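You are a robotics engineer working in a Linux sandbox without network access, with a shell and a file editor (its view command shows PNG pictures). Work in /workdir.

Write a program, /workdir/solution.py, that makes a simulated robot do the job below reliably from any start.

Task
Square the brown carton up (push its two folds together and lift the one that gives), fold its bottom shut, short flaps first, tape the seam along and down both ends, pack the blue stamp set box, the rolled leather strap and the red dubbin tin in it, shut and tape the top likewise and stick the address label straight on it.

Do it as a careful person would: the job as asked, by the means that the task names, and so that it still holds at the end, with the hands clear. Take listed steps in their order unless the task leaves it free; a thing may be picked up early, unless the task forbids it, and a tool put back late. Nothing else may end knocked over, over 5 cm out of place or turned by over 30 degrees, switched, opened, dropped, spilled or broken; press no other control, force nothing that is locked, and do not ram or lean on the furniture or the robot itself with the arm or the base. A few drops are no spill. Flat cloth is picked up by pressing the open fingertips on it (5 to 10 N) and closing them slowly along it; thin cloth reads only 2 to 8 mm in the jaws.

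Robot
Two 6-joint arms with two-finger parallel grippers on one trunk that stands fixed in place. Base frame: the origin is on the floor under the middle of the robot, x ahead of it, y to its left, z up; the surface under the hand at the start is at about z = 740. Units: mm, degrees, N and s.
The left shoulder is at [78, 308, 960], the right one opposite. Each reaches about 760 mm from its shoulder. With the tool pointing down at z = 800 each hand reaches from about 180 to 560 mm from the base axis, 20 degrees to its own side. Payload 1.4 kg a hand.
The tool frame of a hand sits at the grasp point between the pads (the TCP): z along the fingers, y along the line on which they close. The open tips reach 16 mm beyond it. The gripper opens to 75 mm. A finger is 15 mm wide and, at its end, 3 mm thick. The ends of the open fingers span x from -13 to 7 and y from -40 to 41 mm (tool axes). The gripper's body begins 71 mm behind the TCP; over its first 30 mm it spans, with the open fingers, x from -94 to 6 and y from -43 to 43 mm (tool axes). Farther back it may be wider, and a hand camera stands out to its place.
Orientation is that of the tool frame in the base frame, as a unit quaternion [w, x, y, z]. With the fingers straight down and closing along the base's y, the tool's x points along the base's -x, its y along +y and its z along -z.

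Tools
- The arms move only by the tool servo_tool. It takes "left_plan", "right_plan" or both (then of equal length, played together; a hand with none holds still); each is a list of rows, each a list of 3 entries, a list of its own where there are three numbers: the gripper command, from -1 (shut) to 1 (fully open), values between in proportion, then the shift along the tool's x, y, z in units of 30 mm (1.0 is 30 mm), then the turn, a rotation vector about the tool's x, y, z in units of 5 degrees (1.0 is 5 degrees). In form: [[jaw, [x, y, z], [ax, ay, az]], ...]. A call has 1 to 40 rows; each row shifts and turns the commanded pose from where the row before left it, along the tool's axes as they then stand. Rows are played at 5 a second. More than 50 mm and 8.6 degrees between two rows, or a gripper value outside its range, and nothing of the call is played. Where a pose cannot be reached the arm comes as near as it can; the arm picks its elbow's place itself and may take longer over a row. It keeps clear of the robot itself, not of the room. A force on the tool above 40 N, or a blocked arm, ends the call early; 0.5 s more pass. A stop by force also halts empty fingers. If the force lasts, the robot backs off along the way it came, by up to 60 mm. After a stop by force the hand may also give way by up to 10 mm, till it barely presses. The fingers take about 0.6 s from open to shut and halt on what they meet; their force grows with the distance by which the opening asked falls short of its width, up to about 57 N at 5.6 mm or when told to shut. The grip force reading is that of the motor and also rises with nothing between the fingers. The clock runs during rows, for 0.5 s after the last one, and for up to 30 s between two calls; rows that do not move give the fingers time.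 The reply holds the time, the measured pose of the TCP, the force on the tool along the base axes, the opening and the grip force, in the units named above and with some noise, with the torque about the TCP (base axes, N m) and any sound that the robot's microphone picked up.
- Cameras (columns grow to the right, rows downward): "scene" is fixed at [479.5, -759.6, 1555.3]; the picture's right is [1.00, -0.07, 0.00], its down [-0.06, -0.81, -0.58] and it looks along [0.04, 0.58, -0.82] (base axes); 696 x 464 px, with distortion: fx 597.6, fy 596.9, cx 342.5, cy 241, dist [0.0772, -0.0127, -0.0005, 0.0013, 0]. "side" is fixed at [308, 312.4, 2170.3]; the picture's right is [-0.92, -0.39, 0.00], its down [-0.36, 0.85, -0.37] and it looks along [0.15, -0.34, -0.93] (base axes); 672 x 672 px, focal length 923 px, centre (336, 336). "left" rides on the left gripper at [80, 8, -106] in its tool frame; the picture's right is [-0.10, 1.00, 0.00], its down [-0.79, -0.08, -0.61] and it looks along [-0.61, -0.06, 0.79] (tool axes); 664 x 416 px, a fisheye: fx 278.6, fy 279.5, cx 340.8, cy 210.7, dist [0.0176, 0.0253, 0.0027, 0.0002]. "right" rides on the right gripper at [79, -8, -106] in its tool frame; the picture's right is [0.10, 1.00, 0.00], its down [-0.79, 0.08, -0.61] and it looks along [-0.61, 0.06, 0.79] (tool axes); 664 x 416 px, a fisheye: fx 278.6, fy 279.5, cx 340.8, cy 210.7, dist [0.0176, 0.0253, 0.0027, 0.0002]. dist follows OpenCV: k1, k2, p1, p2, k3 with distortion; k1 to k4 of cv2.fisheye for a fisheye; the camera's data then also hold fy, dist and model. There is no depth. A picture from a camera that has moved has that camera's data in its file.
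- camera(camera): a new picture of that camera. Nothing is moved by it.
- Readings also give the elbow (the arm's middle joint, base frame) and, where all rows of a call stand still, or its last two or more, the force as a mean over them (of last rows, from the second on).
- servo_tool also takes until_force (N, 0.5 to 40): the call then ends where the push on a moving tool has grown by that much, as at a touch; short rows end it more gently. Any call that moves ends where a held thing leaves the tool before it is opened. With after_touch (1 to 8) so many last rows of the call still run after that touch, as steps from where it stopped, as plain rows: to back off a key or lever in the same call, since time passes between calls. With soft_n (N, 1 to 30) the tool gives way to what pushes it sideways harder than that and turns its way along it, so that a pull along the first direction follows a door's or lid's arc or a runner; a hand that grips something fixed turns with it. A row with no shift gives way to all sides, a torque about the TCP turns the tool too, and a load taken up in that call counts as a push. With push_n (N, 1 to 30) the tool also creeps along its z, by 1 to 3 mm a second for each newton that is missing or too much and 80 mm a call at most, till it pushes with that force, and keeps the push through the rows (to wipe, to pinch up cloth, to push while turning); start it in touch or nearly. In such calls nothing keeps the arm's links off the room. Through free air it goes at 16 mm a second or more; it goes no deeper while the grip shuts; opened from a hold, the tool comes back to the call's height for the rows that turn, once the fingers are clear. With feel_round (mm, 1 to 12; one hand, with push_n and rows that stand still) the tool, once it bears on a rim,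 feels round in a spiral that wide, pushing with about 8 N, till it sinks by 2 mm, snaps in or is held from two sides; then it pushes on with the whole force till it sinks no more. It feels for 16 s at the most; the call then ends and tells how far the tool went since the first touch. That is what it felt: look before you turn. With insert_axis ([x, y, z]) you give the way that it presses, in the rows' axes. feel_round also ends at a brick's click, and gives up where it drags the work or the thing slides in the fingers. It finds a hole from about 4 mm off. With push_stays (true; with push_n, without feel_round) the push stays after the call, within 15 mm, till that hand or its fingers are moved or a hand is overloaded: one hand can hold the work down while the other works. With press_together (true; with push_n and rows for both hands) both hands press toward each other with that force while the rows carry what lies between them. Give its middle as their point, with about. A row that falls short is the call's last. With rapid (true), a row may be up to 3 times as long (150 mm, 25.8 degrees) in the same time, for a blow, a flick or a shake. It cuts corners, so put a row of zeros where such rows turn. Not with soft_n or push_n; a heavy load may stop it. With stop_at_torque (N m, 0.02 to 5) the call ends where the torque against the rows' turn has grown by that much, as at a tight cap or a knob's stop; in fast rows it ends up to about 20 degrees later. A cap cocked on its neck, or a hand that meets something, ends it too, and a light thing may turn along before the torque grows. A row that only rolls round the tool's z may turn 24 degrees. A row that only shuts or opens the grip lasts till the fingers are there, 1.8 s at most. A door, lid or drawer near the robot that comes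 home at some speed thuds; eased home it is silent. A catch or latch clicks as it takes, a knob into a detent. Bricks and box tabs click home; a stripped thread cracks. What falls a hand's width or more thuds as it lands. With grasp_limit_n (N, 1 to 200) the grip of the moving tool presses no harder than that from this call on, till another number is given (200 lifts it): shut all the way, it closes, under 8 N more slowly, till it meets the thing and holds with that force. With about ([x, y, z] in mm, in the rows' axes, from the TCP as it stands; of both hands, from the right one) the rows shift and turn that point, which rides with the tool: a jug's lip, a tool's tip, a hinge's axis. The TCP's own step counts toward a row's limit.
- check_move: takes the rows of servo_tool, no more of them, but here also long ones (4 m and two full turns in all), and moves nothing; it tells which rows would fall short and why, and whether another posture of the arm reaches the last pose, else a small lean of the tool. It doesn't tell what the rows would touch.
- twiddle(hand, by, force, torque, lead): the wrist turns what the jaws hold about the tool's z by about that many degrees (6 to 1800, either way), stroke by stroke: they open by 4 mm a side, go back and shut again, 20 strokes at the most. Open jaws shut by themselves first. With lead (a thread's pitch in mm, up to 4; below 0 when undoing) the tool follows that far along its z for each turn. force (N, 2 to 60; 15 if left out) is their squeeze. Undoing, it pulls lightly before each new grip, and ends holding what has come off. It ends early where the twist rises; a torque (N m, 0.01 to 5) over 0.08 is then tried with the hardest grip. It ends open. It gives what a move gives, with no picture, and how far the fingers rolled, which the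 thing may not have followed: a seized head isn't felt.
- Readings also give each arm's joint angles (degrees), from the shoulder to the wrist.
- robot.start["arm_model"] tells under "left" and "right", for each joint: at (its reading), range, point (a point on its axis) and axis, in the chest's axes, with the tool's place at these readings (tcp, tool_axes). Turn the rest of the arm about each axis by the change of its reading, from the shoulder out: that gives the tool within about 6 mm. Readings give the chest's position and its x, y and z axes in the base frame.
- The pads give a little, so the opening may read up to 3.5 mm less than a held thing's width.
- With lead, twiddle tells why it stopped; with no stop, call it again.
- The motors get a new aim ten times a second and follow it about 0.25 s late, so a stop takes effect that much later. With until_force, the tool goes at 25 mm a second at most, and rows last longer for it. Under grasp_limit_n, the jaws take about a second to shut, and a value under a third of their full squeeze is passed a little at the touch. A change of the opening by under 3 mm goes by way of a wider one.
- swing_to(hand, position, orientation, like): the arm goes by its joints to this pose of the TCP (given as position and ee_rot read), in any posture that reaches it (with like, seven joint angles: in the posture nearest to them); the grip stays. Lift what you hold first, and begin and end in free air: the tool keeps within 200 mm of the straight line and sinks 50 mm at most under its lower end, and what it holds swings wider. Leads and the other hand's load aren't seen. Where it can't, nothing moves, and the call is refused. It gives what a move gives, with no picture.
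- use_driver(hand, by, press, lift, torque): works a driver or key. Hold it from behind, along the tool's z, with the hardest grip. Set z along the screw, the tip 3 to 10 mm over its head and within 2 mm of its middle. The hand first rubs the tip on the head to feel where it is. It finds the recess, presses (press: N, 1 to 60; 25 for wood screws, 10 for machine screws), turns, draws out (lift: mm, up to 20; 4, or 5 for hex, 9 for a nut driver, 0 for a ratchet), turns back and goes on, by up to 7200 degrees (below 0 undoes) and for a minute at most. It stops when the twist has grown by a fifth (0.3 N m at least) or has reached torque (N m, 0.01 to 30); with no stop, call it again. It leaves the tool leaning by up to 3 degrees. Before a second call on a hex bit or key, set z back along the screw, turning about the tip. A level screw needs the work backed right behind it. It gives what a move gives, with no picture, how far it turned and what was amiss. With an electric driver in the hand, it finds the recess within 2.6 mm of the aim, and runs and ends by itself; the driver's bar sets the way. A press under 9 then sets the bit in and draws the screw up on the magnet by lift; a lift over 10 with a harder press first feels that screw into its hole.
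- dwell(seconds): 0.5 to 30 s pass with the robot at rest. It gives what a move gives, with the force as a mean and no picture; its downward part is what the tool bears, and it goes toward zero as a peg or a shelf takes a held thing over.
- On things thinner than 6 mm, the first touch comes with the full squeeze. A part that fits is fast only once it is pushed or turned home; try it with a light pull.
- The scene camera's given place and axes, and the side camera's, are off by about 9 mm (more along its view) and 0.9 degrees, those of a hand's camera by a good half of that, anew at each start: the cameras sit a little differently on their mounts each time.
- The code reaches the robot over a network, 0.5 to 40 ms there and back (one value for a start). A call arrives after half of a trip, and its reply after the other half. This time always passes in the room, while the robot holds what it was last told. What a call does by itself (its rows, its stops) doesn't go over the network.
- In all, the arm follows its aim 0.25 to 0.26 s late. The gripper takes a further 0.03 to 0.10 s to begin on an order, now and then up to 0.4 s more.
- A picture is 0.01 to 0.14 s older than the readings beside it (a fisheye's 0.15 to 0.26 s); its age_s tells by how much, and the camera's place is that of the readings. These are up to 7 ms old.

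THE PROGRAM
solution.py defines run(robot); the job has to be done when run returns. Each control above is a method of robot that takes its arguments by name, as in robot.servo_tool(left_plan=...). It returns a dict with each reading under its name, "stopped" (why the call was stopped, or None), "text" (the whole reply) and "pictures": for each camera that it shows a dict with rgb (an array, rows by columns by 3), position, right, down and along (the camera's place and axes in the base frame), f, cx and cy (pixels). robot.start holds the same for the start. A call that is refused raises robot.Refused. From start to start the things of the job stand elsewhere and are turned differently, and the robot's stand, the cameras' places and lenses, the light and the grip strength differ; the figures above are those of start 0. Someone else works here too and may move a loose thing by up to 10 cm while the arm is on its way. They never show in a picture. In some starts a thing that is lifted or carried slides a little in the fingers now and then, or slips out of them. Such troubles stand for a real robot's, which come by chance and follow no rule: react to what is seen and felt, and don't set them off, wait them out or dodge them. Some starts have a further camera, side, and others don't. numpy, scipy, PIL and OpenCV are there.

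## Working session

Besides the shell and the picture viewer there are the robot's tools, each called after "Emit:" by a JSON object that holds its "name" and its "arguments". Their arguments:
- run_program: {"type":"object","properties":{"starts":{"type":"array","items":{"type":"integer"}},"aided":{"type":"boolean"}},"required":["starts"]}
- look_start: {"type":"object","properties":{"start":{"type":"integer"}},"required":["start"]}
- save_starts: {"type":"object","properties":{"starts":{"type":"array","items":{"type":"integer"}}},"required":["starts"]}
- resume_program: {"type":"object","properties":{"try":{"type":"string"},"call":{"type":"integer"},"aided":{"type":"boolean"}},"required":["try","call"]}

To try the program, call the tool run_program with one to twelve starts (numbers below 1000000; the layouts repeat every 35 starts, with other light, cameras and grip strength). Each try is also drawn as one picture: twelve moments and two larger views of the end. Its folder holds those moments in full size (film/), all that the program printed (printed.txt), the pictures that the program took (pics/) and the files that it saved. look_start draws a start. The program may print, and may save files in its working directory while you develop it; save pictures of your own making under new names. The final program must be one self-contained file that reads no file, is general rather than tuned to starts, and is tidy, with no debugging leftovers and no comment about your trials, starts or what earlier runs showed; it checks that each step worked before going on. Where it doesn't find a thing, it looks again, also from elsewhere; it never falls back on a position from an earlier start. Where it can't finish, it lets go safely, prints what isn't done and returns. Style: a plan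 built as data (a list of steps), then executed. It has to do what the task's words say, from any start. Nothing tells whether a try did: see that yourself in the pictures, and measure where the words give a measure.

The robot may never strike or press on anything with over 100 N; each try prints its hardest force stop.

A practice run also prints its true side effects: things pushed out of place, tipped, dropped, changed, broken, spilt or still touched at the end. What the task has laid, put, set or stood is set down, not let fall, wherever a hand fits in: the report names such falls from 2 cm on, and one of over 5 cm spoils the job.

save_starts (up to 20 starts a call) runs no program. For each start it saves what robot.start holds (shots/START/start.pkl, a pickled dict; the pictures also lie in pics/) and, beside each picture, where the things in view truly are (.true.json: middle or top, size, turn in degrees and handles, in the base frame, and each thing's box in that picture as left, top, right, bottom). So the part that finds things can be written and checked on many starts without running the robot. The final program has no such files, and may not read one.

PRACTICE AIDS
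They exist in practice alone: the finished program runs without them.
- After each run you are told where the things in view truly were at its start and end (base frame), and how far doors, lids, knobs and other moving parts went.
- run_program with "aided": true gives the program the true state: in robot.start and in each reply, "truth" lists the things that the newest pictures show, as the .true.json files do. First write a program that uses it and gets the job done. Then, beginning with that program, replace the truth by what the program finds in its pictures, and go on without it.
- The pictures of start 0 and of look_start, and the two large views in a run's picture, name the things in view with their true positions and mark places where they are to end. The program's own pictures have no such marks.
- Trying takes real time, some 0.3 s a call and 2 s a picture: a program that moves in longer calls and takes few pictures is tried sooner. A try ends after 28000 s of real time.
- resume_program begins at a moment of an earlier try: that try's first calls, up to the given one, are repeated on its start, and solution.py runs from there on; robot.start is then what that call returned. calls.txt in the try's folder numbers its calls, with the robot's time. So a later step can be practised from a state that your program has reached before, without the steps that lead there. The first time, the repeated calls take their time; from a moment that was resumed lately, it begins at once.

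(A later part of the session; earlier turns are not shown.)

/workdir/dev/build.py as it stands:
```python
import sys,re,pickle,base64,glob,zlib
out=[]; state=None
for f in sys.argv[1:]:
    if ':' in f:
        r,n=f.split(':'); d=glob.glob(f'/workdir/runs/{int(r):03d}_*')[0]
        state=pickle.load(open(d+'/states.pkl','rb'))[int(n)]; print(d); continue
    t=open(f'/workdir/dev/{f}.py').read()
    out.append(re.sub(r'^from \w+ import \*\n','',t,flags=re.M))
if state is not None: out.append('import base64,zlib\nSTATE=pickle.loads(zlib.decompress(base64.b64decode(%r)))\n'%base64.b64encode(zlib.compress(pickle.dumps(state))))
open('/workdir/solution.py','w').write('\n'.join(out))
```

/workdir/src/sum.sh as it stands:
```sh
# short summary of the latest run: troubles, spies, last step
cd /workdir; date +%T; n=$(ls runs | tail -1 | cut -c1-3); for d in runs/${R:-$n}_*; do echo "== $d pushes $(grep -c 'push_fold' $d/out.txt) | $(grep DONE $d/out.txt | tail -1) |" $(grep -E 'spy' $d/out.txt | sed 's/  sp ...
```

```bash
cd /workdir; sh src/sum.sh; grep -n "push_fold\| go \|STOP" runs/100_start12/out.txt | head -24 | cut -c1-200
```

```text
07:09:29
== runs/100_start12 pushes 4 | DONE 19 take the hands clear call 709 t=993 | rips 12 0; tape 1,1,0,1,1,1 1,1,0,1,1,1; p 186; p 68; p 42; rips 13 0; tape 1,1,1,1,1,1 1,1,1,1,1,1; label 0.96 -3,-4,1,0,0,-1;
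13:    64 STOP stopped in row 3 (left hand): the force on the tool passed its limit at 40 N (the readings are from after the stop); the commanded pose
15:Could not square the carton up: the move was stopped: stopped in row 3 (left hand): the force on the tool passed its limit at 40 N (the readings ar
== runs/100_start15 pushes 2 | DONE 19 take the hands clear call 679 t=930 | rips 13 0; tape 1,1,1,1,1,1 1,1,1,1,1,1; p 195; p 74; p 86; rips 13 0; tape 1,1,1,1,1,1 1,1,1,1,1,1; label 0.97 -4,-1,1,0,0,0;
187:  see 401 leather strap 351,-49,1 ev 22,94 22,94 6,94 NO
234:    493 STOP stopped in row 1 (left hand): the held thing left the tool; the commanded pose is now the measured one
== runs/100_start28 pushes 4 | DONE 19 take the hands clear call 665 t=906 | rips 13 0; tape 1,1,1,1,1,1 1,1,1,1,1,1; p 148; p 75; p 83; rips 13 0; tape 1,1,1,1,1,1 1,1,1,1,1,1; label 0.97 -1,-3,1,0,0,0;
157:  see 350 stamp set box 416,14,7 ev 10,70 NO
158:  see 350 stamp set box 417,14,8 ev 11,69 NO
159:  see 350 stamp set box 415,14,6 ev 9,70 NO
223:    479 STOP stopped in row 3 (left hand): the held thing left the tool; the commanded pose is now the measured one
== runs/100_start4 pushes 2 | DONE 19 take the hands clear call 637 t=911 | rips 13 0; tape 1,0,0,0,0,1 1,0,0,0,0,1; p 156; p 49; p 78; rips 13 0; tape 1,0,0,0,0,1 1,0,0,0,0,1; label 0.96 1,3,1,0,0,-3;
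214:    454 STOP stopped in row 3 (left hand): the held thing left the tool; the commanded pose is now the measured one
10:    59 push_fold l e-4,1,-1,1,1,-1 F-1,1,1 w2/0 r e-5,4,0,1,1,1 F-1,0,2 w17/0 
11:    61 push_fold l e2,0,0,0,-1,0 F-2,1,0 w2/0 r e-1,3,1,1,0,1 F-3,0,4 w17/1 
12:    63 go l e-1,2,-1,-1,1,1 F-9,15,18 w2/0 r e0,-7,-1,-2,0,-1 F-6,-9,13 w18/1 
13:    64 STOP stopped in row 3 (left hand): the force on the tool passed its limit at 40 N (the readings are from after the stop); the commanded pose is now the measured one
14:    64 go l e0,0,0,0,0,0 F-1,1,2 w2/0 r e0,0,0,0,0,0 F-1,0,0 w18/0 
20:    89 push_fold l e-4,3,-3,0,2,0 F0,0,2 w2/0 r e-3,5,2,1,1,0 F0,0,1 w17/0 
21:    91 push_fold l e1,-4,1,-1,0,0 F-1,1,1 w2/0 r e2,-3,0,0,0,-1 F-1,-1,4 w17/0 
22:    93 go l e-2,1,-1,0,0,-1 F-6,11,11 w2/0 r e-1,-12,-1,-3,0,0 F-8,-12,17 w18/3 
23:    94 go l e-2,1,-1,1,0,0 F0,18,12 w0/0 r e-4,0,-2,-1,0,1 F-5,-21,2 w16/0 
24:    95 go l e-3,2,-2,1,0,-1 F-1,21,14 w0/0 r e-3,-1,-2,-1,0,1 F-5,-22,1 w15/0 
25:    96 go l e-2,1,-1,0,1,-1 F-6,14,16 w0/0 r e0,-2,0,-1,-1,1 F-3,-10,0 w16/0 
26:    97 go l e-2,1,-1,0,1,0 F-5,12,15 w0/0 r e7,-2,3,-1,-2,1 F-3,-9,6 w16/0 
27:    98 go l e-2,2,-1,0,1,-1 F-8,10,14 w1/0 r e8,-1,3,0,-2,1 F-1,-6,5 w17/0 
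28:    99 go l e-5,2,-6,1,1,0 F2,0,-2 w2/0 r e3,-2,6,-1,-1,1 F-1,-2,10 w17/0 
```

```bash
cd /workdir; cat src/build.py | cut -c1-300; grep -n "spy" src/*.py | cut -c1-220; grep -n "^def " src/g_job.py
```

```text
# build.py [final] [from=RUN[.START]:STEP] [last=K] [trace=a-b] [film=scene,side] [retry=1]
import sys,re,pickle,base64,glob,zlib
A=dict(a.partition('=')[::2] for a in sys.argv[1:])
mods=['a_geo','b_cam','c_rig','d_cal','e_see','f_job','g_job','h_plan']+([] if 'final' in A else ['z_dev'])
t='\n\n'.join(re.sub(r'^from \w+ import \*\n','',open(f'/workdir/src/{m}.py').read(),flags=re.M) for m in mods)
if 'exp' in A: t+='\n'+open(f"/workdir/src/x_{A['exp']}.py").read()+f"\nPLAN[{A['from'].split(':')[1]}:]=[('exp',exp)];TIDYING.clear()\n"
if 'final' not in A:
    state=None
    for before,what in (("    require(heard.count('rip') > 8","'rips',heard.count('rip'),heard.count('snap')"),("    return seen & ~taped","'tape',I(seen),I(taped)"),("    return (shows & ~job.behind","'packed',view.n,int(shows.sum()),int((shows & ~job.behind_carton(points, origin(view.T))).sum())")
        ("    require(sureness > 0.42, 'the label is not","'label',round(float(sureness),2),I(change(np.eye(4),inv(field)@STUCK_LABEL.frame(place)))")):
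        if before in t: t=t.replace(before,f"    print('  spy',{what})\n"+before)
        else: print('no spy',before)
    if 'from' in A:
        r,k=A['from'].split(':'); r,_,s=r.partition('.'); d=glob.glob(f'/workdir/runs/{int(r):03d}_start{s or "*"}')[0]
        n,b=pickle.load(open(d+'/states.pkl','rb'))[int(k)]; state=base64.b64encode(zlib.compress(b)); print('resume',d.split('/')[-1],n)
    t+=f"\nSTATE={state!r}\nLAST={A.get('last',99)}\nTRACE={tuple(map(int,A.get('trace','-1--1'.replace('-1--1','99-99')).split('-')))}\nFILM={A.get('film','')!r}\nRETRY={A.get('retry',0)}\n"
open('/workdir/solution.py','w').write(t); compile(t,'solution.py','exec')
src/build.py:11:        if before in t: t=t.replace(before,f"    print('  spy',{what})\n"+before)
src/build.py:12:        else: print('no spy',before)
src/t6.py:8:        if 'spy tape' in l:
src/tp.py:5:        if 'spy tape' in l:
5:def on_flap(box, side, fold, depth, along, hand, force):
11:def press(job, touches, **options):
15:def fold_shut(job, place):
88:def roller(job, grasp, along, height, lean, forward, upward):
95:def seam_in_reach(job, slack):
100:def hold_flaps(job):
116:def tape_seam(job):
189:def bare_spots(job):
214:def footing(job, places):
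221:def grasps_on(shape, pitches):
225:def body_of(name):
232:def down_to(poses):
236:def pick(job, arm, name, pitches):
261:def set_down(job, arm, path, aside=0 * Z):
279:def ease_of_fetching(job, name, feet):
284:def free_places(job, name):
297:def hand_over(job, name):
314:def is_packed(job, name):
324:def pack(job, name):
334:def stow(job, name):
357:def laying_paths(job, pinches):
364:def dabbing_ways(job):
370:def peel_label(job):
392:def lay_label(job):
414:def press_label(job):
426:def check_label(job):
```

```bash
cd /workdir; sed -n 78,213p src/g_job.py
```

```text
TAPE_START = [(-165, -55, -15, 0, 0), (-146, -55, -15, 0, 0)]
TAPE_TAKE = [(-136, -55, -15, 5.3, 0), (-136, -36, -15, 5.3, 0)]
TAPE_FIRST_END = [(-136, -12, -15, 5.3, 0), (-137, 3, -14, 1.5, 0)]
TAPE_FIRST_HALF = [(-110, 12, -4, 0.5, -5), (-90, 12, 0, 0.5, -8), (-50, 12, 4, 0.5, -8), (-10, 12, 8, 0.5, -8)]
TAPE_SECOND_HALF = [(50, 12, 22, 0, -9), (112, 12, 37, 0, -9), (126, 11, 41, 0, -10), (135, 6, 44, 0, -3)]
TAPE_CORNER = [(136, -17, 48, -6, 0), (136, -36, 48, -6, 0)]
TAPE_LAST_END = [(136, -55, 48, -6, 0)]
TAPE_CUT = [(138, -55, 30, -4, 0), (142, -55, 15, -3, 0), (175, -45, 10, 0, 0), (180, 50, 10, 0, 0)]


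def roller(job, grasp, along, height, lean, forward, upward):
    """The right hand's pose and push at a stop on the roller's way. Pressing with the gun leant over, the wrist gives sideways."""
    box = job.frame('carton')
    gun = box @ shift(-upward * lean / 50, along, TOP + height) @ turn(X, -lean) @ turn(Y, -90) @ turn(Z, 180) @ pose(-ROLLER)
    return gun @ grasp, (box[:3, :3] @ (0, forward, upward), apply(inv(grasp), ROLLER))


def seam_in_reach(job, slack):
    way = [roller(job, TAPING_GRASPS[0], *stop)[0] for stop in TAPE_START + TAPE_FIRST_HALF + TAPE_LAST_END + TAPE_CUT]
    return job.right.chain.slack(job.right.joints(np.array(way))).min() > slack


def hold_flaps(job):
    """Presses the creased long flaps down again, with a finger of the left hand on each."""
    rig, left = job.rig, job.left
    job.note('carton', np.r_[job.places['carton'][:4], 52, 88, 52, 88])
    job.find_carton()
    if not seam_in_reach(job, 10):
        shove_carton(job, 50)
        job.find_carton()
    hold = job.frame('carton') @ shift(0, 76, TOP + 1) @ aim(-90, 56) @ BY_TIP
    rig.travel(left, shift(z=75) @ hold, 75, settle=1)
    rig.move({left: shift(z=40) @ hold})
    rig.move({left: hold}, {left: -13 * Z}, step=5)
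    job.note('carton', np.r_[job.places['carton'][:4], [90] * 4])
    require(left.above < 9, 'the long flaps are not down')


def tape_seam(job):
    rig, left, right = job.rig, job.left, job.right

    def roll(way, **options):
        """Tells what is heard on the way: tape rips off the roll, and snaps where a strip ends."""
        rig.heard = ''
        for stop in way:
            press(job, {right: roller(job, job.grasp[right], *stop)}, step=6, **options)
            require(right.astray @ seam > -28, 'the tape gun is caught')
        return rig.heard

    def climb_edge():
        """The roller must be over the top before it is pressed down."""
        for height in (19, 25, 31):
            roll([(-136, height, -10, 0, 0)], settle=2)
            roll([(-112, height, -5, 0, 0)], settle=1)
            if norm(right.astray) < 7:
                return
        raise Failed('the roller is caught on the edge')

    def feel_wall(stop, outward):
        """Presses the roller on an end wall, and notes the carton where that is felt."""
        heard = roll([stop])
        job.places['carton'][:2] += np.clip(right.astray @ outward, -16, 0) * outward[:2]
        return heard

    def start_strip():
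        """The tape takes only if the roller is on the middle of the wall."""
        for across in (0, 6, -6, 0):
            job.places['carton'][:2] += across * job.frame('carton')[:2, 0]
            press(job, {right: roller(job, job.grasp[right], *TAPE_START[1])}, settle=3)
            if 'rip' in feel_wall(TAPE_TAKE[0], -seam) + roll(TAPE_TAKE[1:]):
                return feel_wall(TAPE_FIRST_END[0], -seam) + roll(TAPE_FIRST_END[1:])
            roll(TAPE_START[:1])
            job.search('carton', [study(v) for v in rig.look(left)], job.places['carton'], (20, 20, 8, 0, 0, 0, 0, 0))
        raise Failed('the tape does not take')

    def round_corner():
        """The roller must pass outside the ledge where the end wall meets the flaps, and stay under it."""
        heard = ''
        for along in (143, 153, 163):
            heard += roll([(along, 2, 46, 0, 0)]) + roll([(along, -17, 48, 0, 0)], settle=2)
            if right.above < 6:
                heard += feel_wall(TAPE_CORNER[0], seam)
                if right.above < 11:
                    return heard + roll(TAPE_CORNER[1:])
        raise Failed('the roller is caught on the edge')
    bring_gun(job, GUN_STAND)
    if not left.push[0].any():
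        hold_flaps(job)
    rig.move({}, {left: -19 * Z})  # only this keeps the carton from sliding away from the roller
    job.watch(right, origin(job.frame('carton')), 330, 45)
    job.find('carton', [right])
    require(seam_in_reach(job, 5), 'the carton has slid out of reach')
    seam = job.frame('carton')[:3, 1]
    take_gun(job, TAPING_GRASPS)
    rig.travel(right, roller(job, job.grasp[right], *TAPE_START[0])[0], step=30)
    check_gun(job)
    heard = start_strip()
    climb_edge()
    heard += roll(TAPE_FIRST_HALF)
    holds = job.frame('carton') @ shift(66, 78, TOP + 3) @ aim(np.arange(-112, -91, 5), 61, -42) @ BY_TIP
    hold = holds[np.argmax(np.minimum(left.chain.slack(left.joints(shift(z=30) @ holds)), 5))]
    rig.move({left: [shift(z=30) @ left.goal, shift(z=30) @ hold]}, {left: NO_FORCE}, openings={left: 0})
    rig.move({left: hold}, {left: -14 * Z}, step=6)
    heard += roll(TAPE_SECOND_HALF) + round_corner()
    require('snap' in roll(TAPE_LAST_END + TAPE_CUT), 'the tape is not cut')
    rig.move({left: shift(z=40) @ hold}, {left: NO_FORCE})
    lay_gun(job, GUN_STAND)
    require(heard.count('rip') > 8 and 'snap' not in heard, 'the tape is not in one piece')
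    require(not bare_spots(job).any(), 'the tape does not cover the seam and both ends')


def bare_spots(job):
    """For spots along the seam and down both ends: whether they are seen without glare, and no more orange than the card beside them."""
    box, spots = job.frame('carton'), vec(0, [-LONG - 2, -105, -35, 35, 105, LONG + 2], TOP - np.array([30, 0, 0, 0, 0, 30]))
    for arm, side in zip(job.rig.arms, (1, -1)):
        job.watch(arm, apply(box, (0, side * LONG, TOP - 20)), 270, 45, side * box[:3, 1])
    views = [study(v) for v in job.rig.look(*job.rig.arms)]
    job.find('carton', job.rig.arms, views)
    box, seen, taped = job.frame('carton'), False, False
    points = np.stack([apply(box, spots + across * X) for across in (-55, -10, 10, 55)])
    for view in views:
        facing = (unit(apply(inv(box), origin(view.T)) - spots) * [-Y, Z, Z, Z, Z, Y]).sum(-1) > 0.25
        plain = facing & (np.multiply(*view.sample(view.open * (view.rgb[..., 0] < 235), points)) > 0.9).all(0)
        tint = view.sample(view.tint, points)[0]
        seen, taped = seen | plain, taped | plain & (tint[1:3].mean(0) > 1.18 * tint[::3].mean(0))
    return seen & ~taped


# ----------------------------------------------------------------------------------------------------- packing

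# For each of the goods: the hand's pitches, and its berth across and along the carton.
BERTHS = {'stamp set box': ((0, -8, 8), 36, (0, -14, 14)), 'leather strap': ((16, 22), -34, (-44, -40, -36, -32)),
          'dubbin tin': ((-12, -18), -34, (44, 40, 36, 32))}
CARTON_FLOOR = TABLE + 8
```

View /workdir/runs/100_start4/film.png

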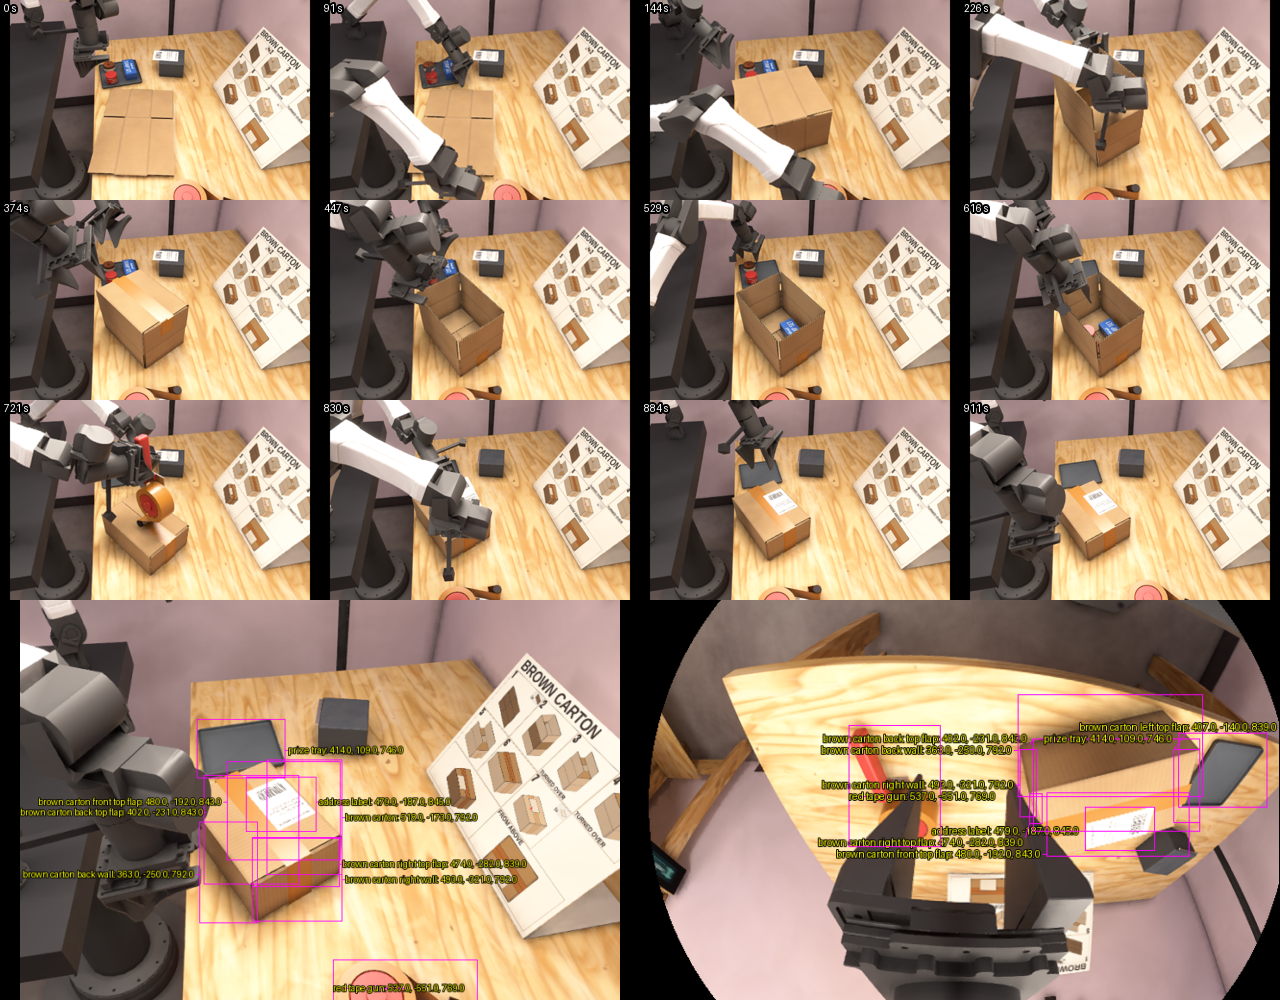

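```bash
cd /workdir; sed -n 213,434p src/g_job.py
```

```text
def footing(job, places):
    """The frames at the feet of things that stand at these places, on the tray or on the table."""
    x, y, yaw = np.moveaxis(places, -1, 0)
    on_tray = (np.abs(apply(inv(job.frame('tray')), vec(x, y, 0))) < 85).all(-1)
    return spot(x, y, TABLE + 4 * on_tray, yaw)


def grasps_on(shape, pitches):
    return shift(z=shape.bounds[1][2] - 9) @ aim(*every(np.arange(90, 450, shape.turns), pitches))


def body_of(name):
    """Balls that cover one of the goods."""
    if name == 'stamp set box':
        return vec(*every((-10, 10), (-40, 0, 40), 18, 18))
    return np.array([(0, 0, 19, 30.0)])


def down_to(poses):
    return shift(z=np.array([85, 40, 0])) @ poses[..., None, :, :]


def pick(job, arm, name, pitches):
    rig = job.rig

    def come():
        paths = down_to(footing(job, job.places[name]) @ grasps_on(job.shapes[name], pitches))
        ignore = [name, 'tray', 'table']
        opening = 70 if rig.rate(arm, paths, opening=70, ignore=ignore).max() > 2 else 60
        path = paths[rig.choose(arm, paths, np.arange(len(paths)) % len(pitches) * 4, opening=opening, ignore=ignore)]
        rig.travel(arm, path[1], opening, settle=1)
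        return path
    path, opening = job.approach(name, [arm], come), arm.opening
    job.guises[name] = guises_of(name)
    rig.move({arm: path[2]}, step=7)
    require(norm(arm.astray) < 7.5, f'the fingers do not get round the {name}')
    rig.settle([arm], 1)
    rig.jaws({arm: 0}, force=20)
    felt = [shape for shape in guises_of(name) if abs(arm.width - 2 * shape.bounds[1][0]) < 7]
    if job.shapes[name] not in felt:
        job.guises[name] = felt or guises_of(name)
        rig.jaws({arm: opening})
        raise Failed(f'the {name} is not between the fingers as it should be')
    job.hold(arm, name, inv(footing(job, job.places[name])) @ path[2], body_of(name))
    rig.move({arm: path[0]}, step=15)


def set_down(job, arm, path, aside=0 * Z):
    """Brings what a hand holds down a path, lets go of it there and goes back up. It steps aside if it lands on something."""
    rig = job.rig
    rig.travel(arm, path[0], step=30, settle=1)
    try:
        rig.move({arm: path[1:-1]}, step=15, settle=1)
        for steps in range(4):
            rig.feel_down(arm, pose(steps * aside) @ path[-1], 7.5)
            if arm.goal[2, 3] < path[-1, 2, 3] + 10 or steps == 3:
                break
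            rig.move({arm: pose(np.array([8 * Z, 8 * Z + aside])) @ arm.goal}, settle=1)
        require(arm.width > 20, f'the {job.holding[arm]} has slipped out')
        job.let_go(arm)
        rig.jaws({arm: arm.width + 11})
    finally:
        rig.move({arm: path[(path[:, 2, 3] > arm.here[2, 3] + 10)[1:].sum()::-1]}, step=18)


def ease_of_fetching(job, name, feet):
    paths = down_to(feet[:, None] @ grasps_on(job.shapes[name], BERTHS[name][0]))[:, :, ::2]
    return job.rig.rate(job.right, paths, opening=70, ignore=[name, 'tray', 'table'], other=NOTHING).max(-1)


def free_places(job, name):
    """Where a thing could stand, on the tray or on the table beside it, and how easily the right hand takes it from there."""
    rig, tray = job.rig, job.frame('tray')
    x, y, yaw = every(np.arange(-76, 30, 12), np.arange(-300, 50, 10), np.arange(0, job.shapes[name].turns, 15))
    feet = footing(job, np.c_[apply(tray, vec(x, y, 0))[:, :2], yaw + yaw_of(tray)])
    balls = carry(feet, body_of(name))
    on_tray = (np.abs(apply(inv(tray), balls[..., :3])[..., :2]) + balls[..., 3:] < (82, 77)).all((1, 2))
    beside = (off_blocks(balls * [1, 1, 0, 1] + [0, 0, TABLE + 6, 0], rig.room['tray']) > 6) & (balls[..., 0] > tray[0, 3] - 92)
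    others = [b for thing, group in rig.room.items() if thing not in (name, 'tray', 'table') for b in group]
    feet = feet[(on_tray | beside.all(1)) & (off_blocks(balls, others).min(1) > 8) & (np.abs(origin(feet)[:, 1]) < 110)]
    return feet, ease_of_fetching(job, name, feet)


def hand_over(job, name):
    """The left hand stands a thing where the right one can take it."""
    rig, left = job.rig, job.left
    feet, ease = free_places(job, name)
    require((ease > 2).any(), f'there is no place to hand the {name} over')
    feet, ease = feet[ease > 2], ease[ease > 2]
    job.rest(job.right)
    context = dict(opening=64, ignore=[name, 'tray', 'table'])
    onward = {pitch: rig.rate(left, down_to(feet[::len(feet) // 40 + 1, None] @ grasps_on(job.shapes[name], pitch)), **context).max()
              for pitch in (0, 15, -15, 30)}
    pick(job, left, name, [pitch for pitch in onward if onward[pitch] > max(onward.values()) - 8])
    turns = turn(Z, np.arange(0, 360, max(job.shapes[name].turns, 30)))
    paths = down_to(feet[:, None] @ turns @ job.grasp[left]).reshape(-1, 3, 4, 4)
    path = paths[rig.choose(left, paths, -np.repeat(ease, len(turns)), **context)]
    set_down(job, left, path)


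def is_packed(job, name):
    """Looks down into the carton for the thing's colour."""
    box = job.frame('carton')
    job.watch(job.right, apply(box, (0, 0, -15)), 320, 4)
    view = study(job.rig.look(job.right, fixed=False)[0])
    points = apply(box, patch(np.arange(-80, 81, 5), np.arange(-115, 116, 5), -15))
    shows = np.multiply(*view.sample(view.colours[SHAPES[name].marks[0][0]], points[None]))[0] > 0
    return (shows & ~job.behind_carton(points, origin(view.T))).sum() > 20


def pack(job, name):
    if name in job.rig.room or not is_packed(job, name):
        job.find_again(name)
        if ease_of_fetching(job, name, footing(job, job.places[name][None]))[0] < 4:
            hand_over(job, name)
        stow(job, name)
        del job.rig.room[name]
        require(is_packed(job, name), f'the {name} is not in the carton')


def stow(job, name):
    rig, right = job.rig, job.right
    pitches, across, alongs = BERTHS[name]
    job.rest(job.left)
    pick(job, right, name, pitches)
    rise, share = np.array([(195, 0.92), (145, 0.85), (95, 0.7), (45, 0.5), (0, 0)]).T
    twists = (-6, 0) if name == 'stamp set box' else (0, 7, 14)
    twist, along, drift, tilt = (a[:, None] for a in every(twists, alongs, (-5, 0, 5, 10), (12, 19, 26, 5)))
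    upright = pose(R=job.grasp[right][:3, :3])
    upright = turn(Z, -heading(upright[:3, 1])) @ upright
    floor = spot(*job.places['carton'][:2], CARTON_FLOOR + job.grasp[right][2, 3] + 1, job.places['carton'][2])
    tilt = 0.28 * across * (1 - share) + tilt * share ** 2
    paths = floor @ shift(across + (drift - across) * share, along, rise) @ turn(Y, -tilt) @ turn(Z, twist) @ upright
    context = dict(opening=60, graze=6, ignore=['table', 'carton'], also=rig.room['carton'][:8])
    set_down(job, right, paths[rig.choose(right, paths, np.abs(along[:, 0] - alongs[0]) * 1.5, **context)], 9 * floor[:3, :3] @ unit(vec(across, 2 * alongs[0], 0)))


# --------------------------------------------------------------------------------------------------- the label

LABEL_FIELD = spot(43, 0, TOP, -90)  # on the far flap, along the seam
FREE_LENGTH = 95  # of the label beyond the fingertips


def laying_paths(job, pinches):
    """Ways of the left hand that lay the label down on the top, far end first, for each pinch."""
    rise = np.array([55, 42, 32, 22, 12, 4])
    arc = job.frame('carton') @ LABEL_FIELD @ shift(57 - FREE_LENGTH * cos(rise), 0, FREE_LENGTH * sin(rise))
    return arc @ aim(0, np.array([[62], [68], [56]])) @ pinches[..., None, None, :, :]


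def dabbing_ways(job):
    """The right fingertip in the middle of the label and then all over it, for each slant of the hand."""
    points = job.frame('carton') @ LABEL_FIELD @ pose(np.r_[[(25, 0, 0)], patch((40, 0, -40), (-23, 0, 23), 0)])
    return points @ (aim(*every(np.arange(60, 200, 15), (25, 40), (-60, -30, 0, 30, 60))) @ BY_TIP)[:, None]


def peel_label(job):
    """Pinches the end that overhangs the feeder, and lifts it over the rest so that the label peels."""
    rig, left = job.rig, job.left
    skew, pitch, roll = (a[:, None] for a in every((0, 15, -15, 30, -30), (60, 70, 50), (90, -90)))
    pinches = turn(Z, roll) @ turn(Y, skew) @ BY_TIP
    onward = rig.rate(left, laying_paths(job, pinches[:, 0]), opening=0, touching=20, other=NOTHING).max(-1)
    back, peeled, steeper = np.array([(55, 0, 0), (27, 0, 0), (0, 0, 0), (0, 25, 8), (0, 60, 10), (0, 135, 5)]).T
    job.approach('label', [left], lambda: job.watch(left, origin(job.frame('label')) + 815 * Z, 200, 25))
    paths = job.frame('label') @ shift(-39 - back + 0.4 * peeled, 0, 815 + 0.8 * peeled) @ aim(0, pitch - steeper) @ pinches
    best = rig.choose(left, paths, np.arange(len(paths)) - 3 * np.minimum(onward, 12), opening=40, ignore=['label'])
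    rig.travel(left, paths[best, 0], 40)
    for T in paths[best, 1:3]:
        rig.move({left: T}, settle=2)
    rig.jaws({left: 0})
    rig.move({left: paths[best, 3:]}, step=5)
    view = study(rig.look(left, fixed=False)[0])
    feeder = apply(job.frame('label'), patch((0, 25, 50), (-25, 0, 25), 815))
    require(np.multiply(*view.sample(view.colours['white'], feeder[None])).mean() < 0.1, 'the label is still on the feeder')
    job.grasp[left] = pinches[best, 0]
    left.held = carry(inv(job.grasp[left]), vec(*every(5, (-22, 22), (20, 50, 80), 18)))


def lay_label(job):
    """Lays the label on the top, and pins it while the left hand lets go."""
    rig, left, right = job.rig, job.left, job.right

    def come():
        paths = laying_paths(job, job.grasp[left])
        path = paths[rig.choose(left, paths, np.arange(3) * 5, opening=0, touching=20, other=NOTHING)]
        job.watch(right, apply(job.frame('carton'), -80 * Y), 330, 45, -job.frame('carton')[:3, 1])
        rig.travel(left, path[0], step=30, settle=2)
        return path
    if left.held.size:
        rig.move({left: job.approach('carton', [right], come)[1:]}, step=5)
        left.held = NOTHING
        pins = dabbing_ways(job)[:, :1]
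        pin = pins[rig.choose(right, pins, opening=0, touching=4), 0]
        rig.travel(right, shift(z=35) @ pin, 0)
        rig.move({right: pin}, {right: -6 * Z}, step=8)
        rig.move({left: shift(z=5) @ left.goal}, openings={left: 10}, rows=3)
        rig.move({left: left.goal @ shift(z=-60)}, step=6)
        rig.move({right: shift(z=30) @ pin}, {right: NO_FORCE})


def press_label(job):
    rig, right = job.rig, job.right
    job.rest(job.left)
    ways = dabbing_ways(job)[:, 1:]
    dabs = ways[rig.choose(right, ways, norm(right.joints(ways[:, 0]) - right.q) / 10, opening=0, touching=4)]
    rig.travel(right, shift(z=20) @ dabs[0], 0)
    for T in dabs:
        rig.move({right: shift(z=14) @ np.array([right.goal, T])}, {right: NO_FORCE}, rows=2)
        rig.move({right: T}, {right: -9 * Z}, step=5)
    rig.move({right: shift(z=50) @ right.goal}, {right: NO_FORCE})


def check_label(job):
    field = job.frame('carton') @ LABEL_FIELD
    job.watch(job.right, origin(field), 280, 30)
    views = [study(v) for v in job.rig.look(job.right)]
    job.find('carton', [job.right], views)
    field = job.frame('carton') @ LABEL_FIELD
    sureness, place = job.match(STUCK_LABEL, views, np.r_[origin(field)[:2], yaw_of(field)], np.array([40, 40, 25]), 400)
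    require(sureness > 0.42, 'the label is not on the top')
    require(abs(place[2] - yaw_of(field)) < 8, 'the label is crooked')
```

Emit:
{"name": "run_program", "arguments": {"starts": [0,1,13,14,16,17], "aided": true}}

```text
start 0: the program ran to its end; ended at 1011 s after 656 calls; force stops 0; side effects: none; picture: runs/101_start0/film.png
truly, at the start (base frame, mm): brown carton middle [484.0, -195.0, 742.0], turned -86.0 degrees; blue stamp set box middle [465.0, 79.0, 762.0], turned -86.0 degrees; brown carton inside top [440.0, -198.0, 828.0], turned -86.0 degrees; rolled leather strap middle [375.0, 116.0, 760.0], turned -86.0 degrees; red dubbin tin middle [380.0, 30.0, 764.0], turned -86.0 degrees; address label middle [594.0, 35.0, 815.0], turned -93.0 degrees; brown carton left bottom flap middle [392.0, -166.0, 749.0], turned to 0.0 degrees (shut 90.0, open 0.0); brown carton front bottom flap middle [391.0, -201.0, 742.0], turned to 0.0 degrees (shut 90.0, open 0.0); brown carton left wall middle [482.0, -160.0, 749.0], turned to 2.0 degrees (shut 90.0, open 0.0); brown carton back bottom flap middle [402.0, -370.0, 752.0], turned to 0.0 degrees (shut 90.0, open 0.0); brown carton right bottom flap middle [408.0, -405.0, 745.0], turned to -0.0 degrees (shut 90.0, open 0.0); prize tray middle [419.0, 76.0, 746.0], turned -86.0 degrees; brown carton left top flap middle [572.0, -154.0, 749.0], turned to 0.0 degrees (shut 90.0, open 0.0); brown carton back wall middle [496.0, -364.0, 752.0], turned to 178.0 degrees (shut 90.0, open 0.0); brown carton front top flap middle [578.0, -188.0, 742.0], turned to 0.0 degrees (shut 90.0, open 0.0); brown carton right wall middle [498.0, -399.0, 745.0], turned to 2.0 degrees (shut 90.0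, open 0.0)
truly, at the end (base frame, mm): brown carton middle [523.0, -184.0, 792.0], turned -65.0 degrees; address label middle [484.0, -203.0, 845.0], turned -157.0 degrees; brown carton back top flap middle [405.0, -241.0, 843.0], turned to 89.8 degrees (shut 90.0, open 0.0); brown carton back wall middle [366.0, -259.0, 792.0], turned to 90.6 degrees (shut 90.0, open 0.0); brown carton right top flap middle [477.0, -293.0, 839.0], turned to 90.0 degrees (shut 90.0, open 0.0); brown carton right wall middle [496.0, -332.0, 792.0], turned to 89.4 degrees (shut 90.0, open 0.0); red tape gun middle [480.0, -627.0, 769.0], turned -12.0 degrees; brown carton front top flap middle [484.0, -202.0, 843.0], turned to 90.3 degrees (shut 90.0, open 0.0); brown carton left top flap middle [412.0, -150.0, 839.0], turned to 90.0 degrees (shut 90.0, open 0.0); brown carton left bottom flap middle [412.0, -150.0, 745.0], turned to 89.7 degrees (shut 90.0, open 0.0); brown carton left wall middle [393.0, -111.0, 792.0], turned to 89.4 degrees (shut 90.0, open 0.0); prize tray middle [419.0, 76.0, 746.0], turned -86.0 degrees
truly, parts that move: brown carton left bottom flap turns from 90 (shut) to 0 (open) degrees: 0 at the start, 0 to 94.1 on the way, 89.7 at the end; brown carton front bottom flap turns from 90 (shut) to 0 (open) degrees: 0 at the start, 0 to 90.3 on the way, 90 at the end; brown carton left wall turns from 90 (shut) to 0 (open) degrees: 2 at the start, 2 to 135 on the way, 89.4 at the end; brown carton back bottom flap turns from 90 (shut) to 0 (open) degrees: 0 at the start, 0 to 90.3 on the way, 90 at the end; brown carton right bottom flap turns from 90 (shut) to 0 (open) degrees: -0 at the start, -0 to 100.4 on the way, 89.7 at the end; brown carton left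 top flap turns from 90 (shut) to 0 (open) degrees: 0 at the start, 0 to 93.9 on the way, 90 at the end; brown carton back wall turns from 90 (shut) to 0 (open) degrees: 178 at the start, 45 to 178 on the way, 90.6 at the end; brown carton front top flap turns from 90 (shut) to 0 (open) degrees: 0 at the start, -0.9 to 90.3 on the way, 90.3 at the end

start 1: the program ran to its end; ended at 588 s after 369 calls; force stops 0; side effects: none; picture: runs/101_start1/film.png
truly, at the start (base frame, mm): brown carton middle [424.0, -41.0, 742.0], turned -84.0 degrees; blue stamp set box middle [429.0, 225.0, 762.0], turned -90.0 degrees; brown carton inside top [380.0, -46.0, 828.0], turned -84.0 degrees; rolled leather strap middle [341.0, 268.0, 760.0], turned -90.0 degrees; red dubbin tin middle [341.0, 182.0, 764.0], turned -90.0 degrees; address label middle [537.0, 193.0, 815.0], turned -89.0 degrees; brown carton left bottom flap middle [331.0, -15.0, 749.0], turned to 0.0 degrees (shut 90.0, open 0.0); brown carton front bottom flap middle [331.0, -51.0, 742.0], turned to 0.0 degrees (shut 90.0, open 0.0); brown carton back bottom flap middle [348.0, -220.0, 752.0], turned to 0.0 degrees (shut 90.0, open 0.0); brown carton left wall middle [421.0, -7.0, 749.0], turned to 2.0 degrees (shut 90.0, open 0.0); brown carton right bottom flap middle [355.0, -254.0, 745.0], turned to -0.0 degrees (shut 90.0, open 0.0); brown carton back wall middle [441.0, -211.0, 752.0], turned to 178.0 degrees (shut 90.0, open 0.0); brown carton right wall middle [445.0, -246.0, 745.0], turned to 2.0 degrees (shut 90.0, open 0.0); brown carton left top flap middle [510.0, 2.0, 749.0], turned to 0.0 degrees (shut 90.0, open 0.0); brown carton front top flap middle [518.0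, -32.0, 742.0], turned to 0.0 degrees (shut 90.0, open 0.0); brown carton back top flap middle [535.0, -201.0, 752.0], turned to 0.0 degrees (shut 90.0, open 0.0)
truly, at the end (base frame, mm): brown carton middle [426.0, -247.0, 876.0], turned -69.0 degrees; blue stamp set box middle [429.0, 225.0, 762.0], turned -90.0 degrees; brown carton inside top [507.0, -216.0, 921.0], turned -69.0 degrees; rolled leather strap middle [341.0, 268.0, 760.0], turned -90.0 degrees; red dubbin tin middle [341.0, 182.0, 764.0], turned -90.0 degrees; address label middle [537.0, 193.0, 815.0], turned -89.0 degrees; brown carton front bottom flap middle [457.0, -235.0, 954.0], turned to 51.7 degrees (shut 90.0, open 0.0); brown carton right bottom flap middle [536.0, -290.0, 925.0], turned to 87.9 degrees (shut 90.0, open 0.0); prize tray middle [383.0, 225.0, 746.0], turned -90.0 degrees; brown carton right wall middle [551.0, -330.0, 876.0], turned to 89.3 degrees (shut 90.0, open 0.0); brown carton front top flap middle [426.0, -247.0, 783.0], turned to 0.8 degrees (shut 90.0, open 0.0); brown carton right top flap middle [551.0, -329.0, 787.0], turned to 1.4 degrees (shut 90.0, open 0.0); brown carton left bottom flap middle [478.0, -143.0, 925.0], turned to 87.9 degrees (shut 90.0, open 0.0); brown carton back bottom flap middle [556.0, -198.0, 954.0], turned to 52.2 degrees (shut 90.0, open 0.0); label feeder middle [563.0, 194.0, 777.0], turned -89.0 degrees; brown carton left wall middle [463.0, -103.0, 876.0], turned to 89.3 degrees (shut 90.0, open 0.0)
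truly, parts that move: brown carton left bottom flap turns from 90 (shut) to 0 (open) degrees: 0 at the start, 0 to 93.4 on the way, 87.9 at the end; brown carton front bottom flap turns from 90 (shut) to 0 (open) degrees: 0 at the start, 0 to 90.3 on the way, 51.7 at the end; brown carton back bottom flap turns from 90 (shut) to 0 (open) degrees: 0 at the start, 0 to 90.3 on the way, 52.2 at the end; brown carton left wall turns from 90 (shut) to 0 (open) degrees: 2 at the start, 2 to 135 on the way, 89.3 at the end; brown carton right bottom flap turns from 90 (shut) to 0 (open) degrees: -0 at the start, -0 to 100.4 on the way, 87.9 at the end; brown carton back wall turns from 90 (shut) to 0 (open) degrees: 178 at the start, 45 to 178 on the way, 90.7 at the end; brown carton right wall turns from 90 (shut) to 0 (open) degrees: 2 at the start, 2 to 135 on the way, 89.3 at the end; brown carton left top flap turns from 90 (shut) to 0 (open) degrees: 0 at the start, 0 to 0 on the way, 0 at the end

start 13: the simulator could not run this start; take another

start 14: the simulator could not run this start; take another

start 16: the simulator could not run this start; take another

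start 17: the simulator could not run this start; take another
```

```bash
cd /workdir; T=14 sh src/sum.sh; ls runs | tail -7; df -h /workdir /tmp | cat; du -sh runs; free -g | head -2
```

```text
07:41:48
== runs/101_start0 pushes 2 | DONE 19 take the hands clear call 656 t=1011 | rips 13 0; tape 1,1,1,1,0,1 1,1,1,1,0,1; p 176; p 73; p 90; rips 13 0; tape 1,1,1,1,1,1 1,1,1,1,1,1; label 0.96 -1,-1,1,0,0,-2;
== runs/101_start1 pushes 2 | DONE 4 fold the bottom shut call 190 t=263 |
85:    214 STOP stopped in row 1 (right hand): the held thing left the tool; the commanded pose is now the measured one
87:Could not tape the bottom: the move was stopped: stopped in row 1 (right hand): the held thing left the tool; the commanded pose is now the measure
90:  see 227 tape gun 579,-467,109 ev 2,-35 9,-34 11,-34 0,-101 NO
91:  see 227 tape gun 548,-577,131 ev 0,30 14,-31 16,-29 0,-62 NO
92:  see 227 tape gun 411,-756,175 ev 14,30 44,-34 3,-31 75,30 NO
93:  see 232 tape gun 586,-463,116 ev 4,-31 7,-27 13,-26 5,-73 NO
94:  see 232 tape gun 578,-583,158 ev 2,-2 3,20 22,2 3,-35 NO
101:  see 245 tape gun 581,-699,99 ev 6,-18 31,-12 16,-21 4,-50 NO
102:  see 245 tape gun 571,-637,-78 ev 7,-1 36,-5 60,22 16,-31 NO
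103:  see 245 tape gun 278,-469,90 ev 23,-33 64,-27 34,-31 32,-30 NO
104:  see 250 tape gun 573,-706,95 ev 14,26 62,5 24,13 14,6 NO
105:  see 250 tape gun 569,-658,103 ev 24,19 29,29 18,28 16,44 NO
106:  see 250 tape gun 569,-658,103 ev 17,28 29,29 21,19 16,44 NO
107:  see 255 tape gun 599,-716,103 ev 7,-25 62,-30 44,-35 12,-62 NO
== runs/101_start13 pushes 0 |  |
== runs/101_start14 pushes 0 |  |
== runs/101_start16 pushes 0 |  |
== runs/101_start17 pushes 0 |  |
100_start4
101_start0
101_start1
101_start13
101_start14
101_start16
101_start17
Filesystem      Size  Used Avail Use% Mounted on
/dev/vda        252G   11G   71G  14% /
/dev/vda        252G   11G   71G  14% /
8.6G	runs
               total        used        free      shared  buff/cache   available
Mem:               3           0           3           0           0           3
```

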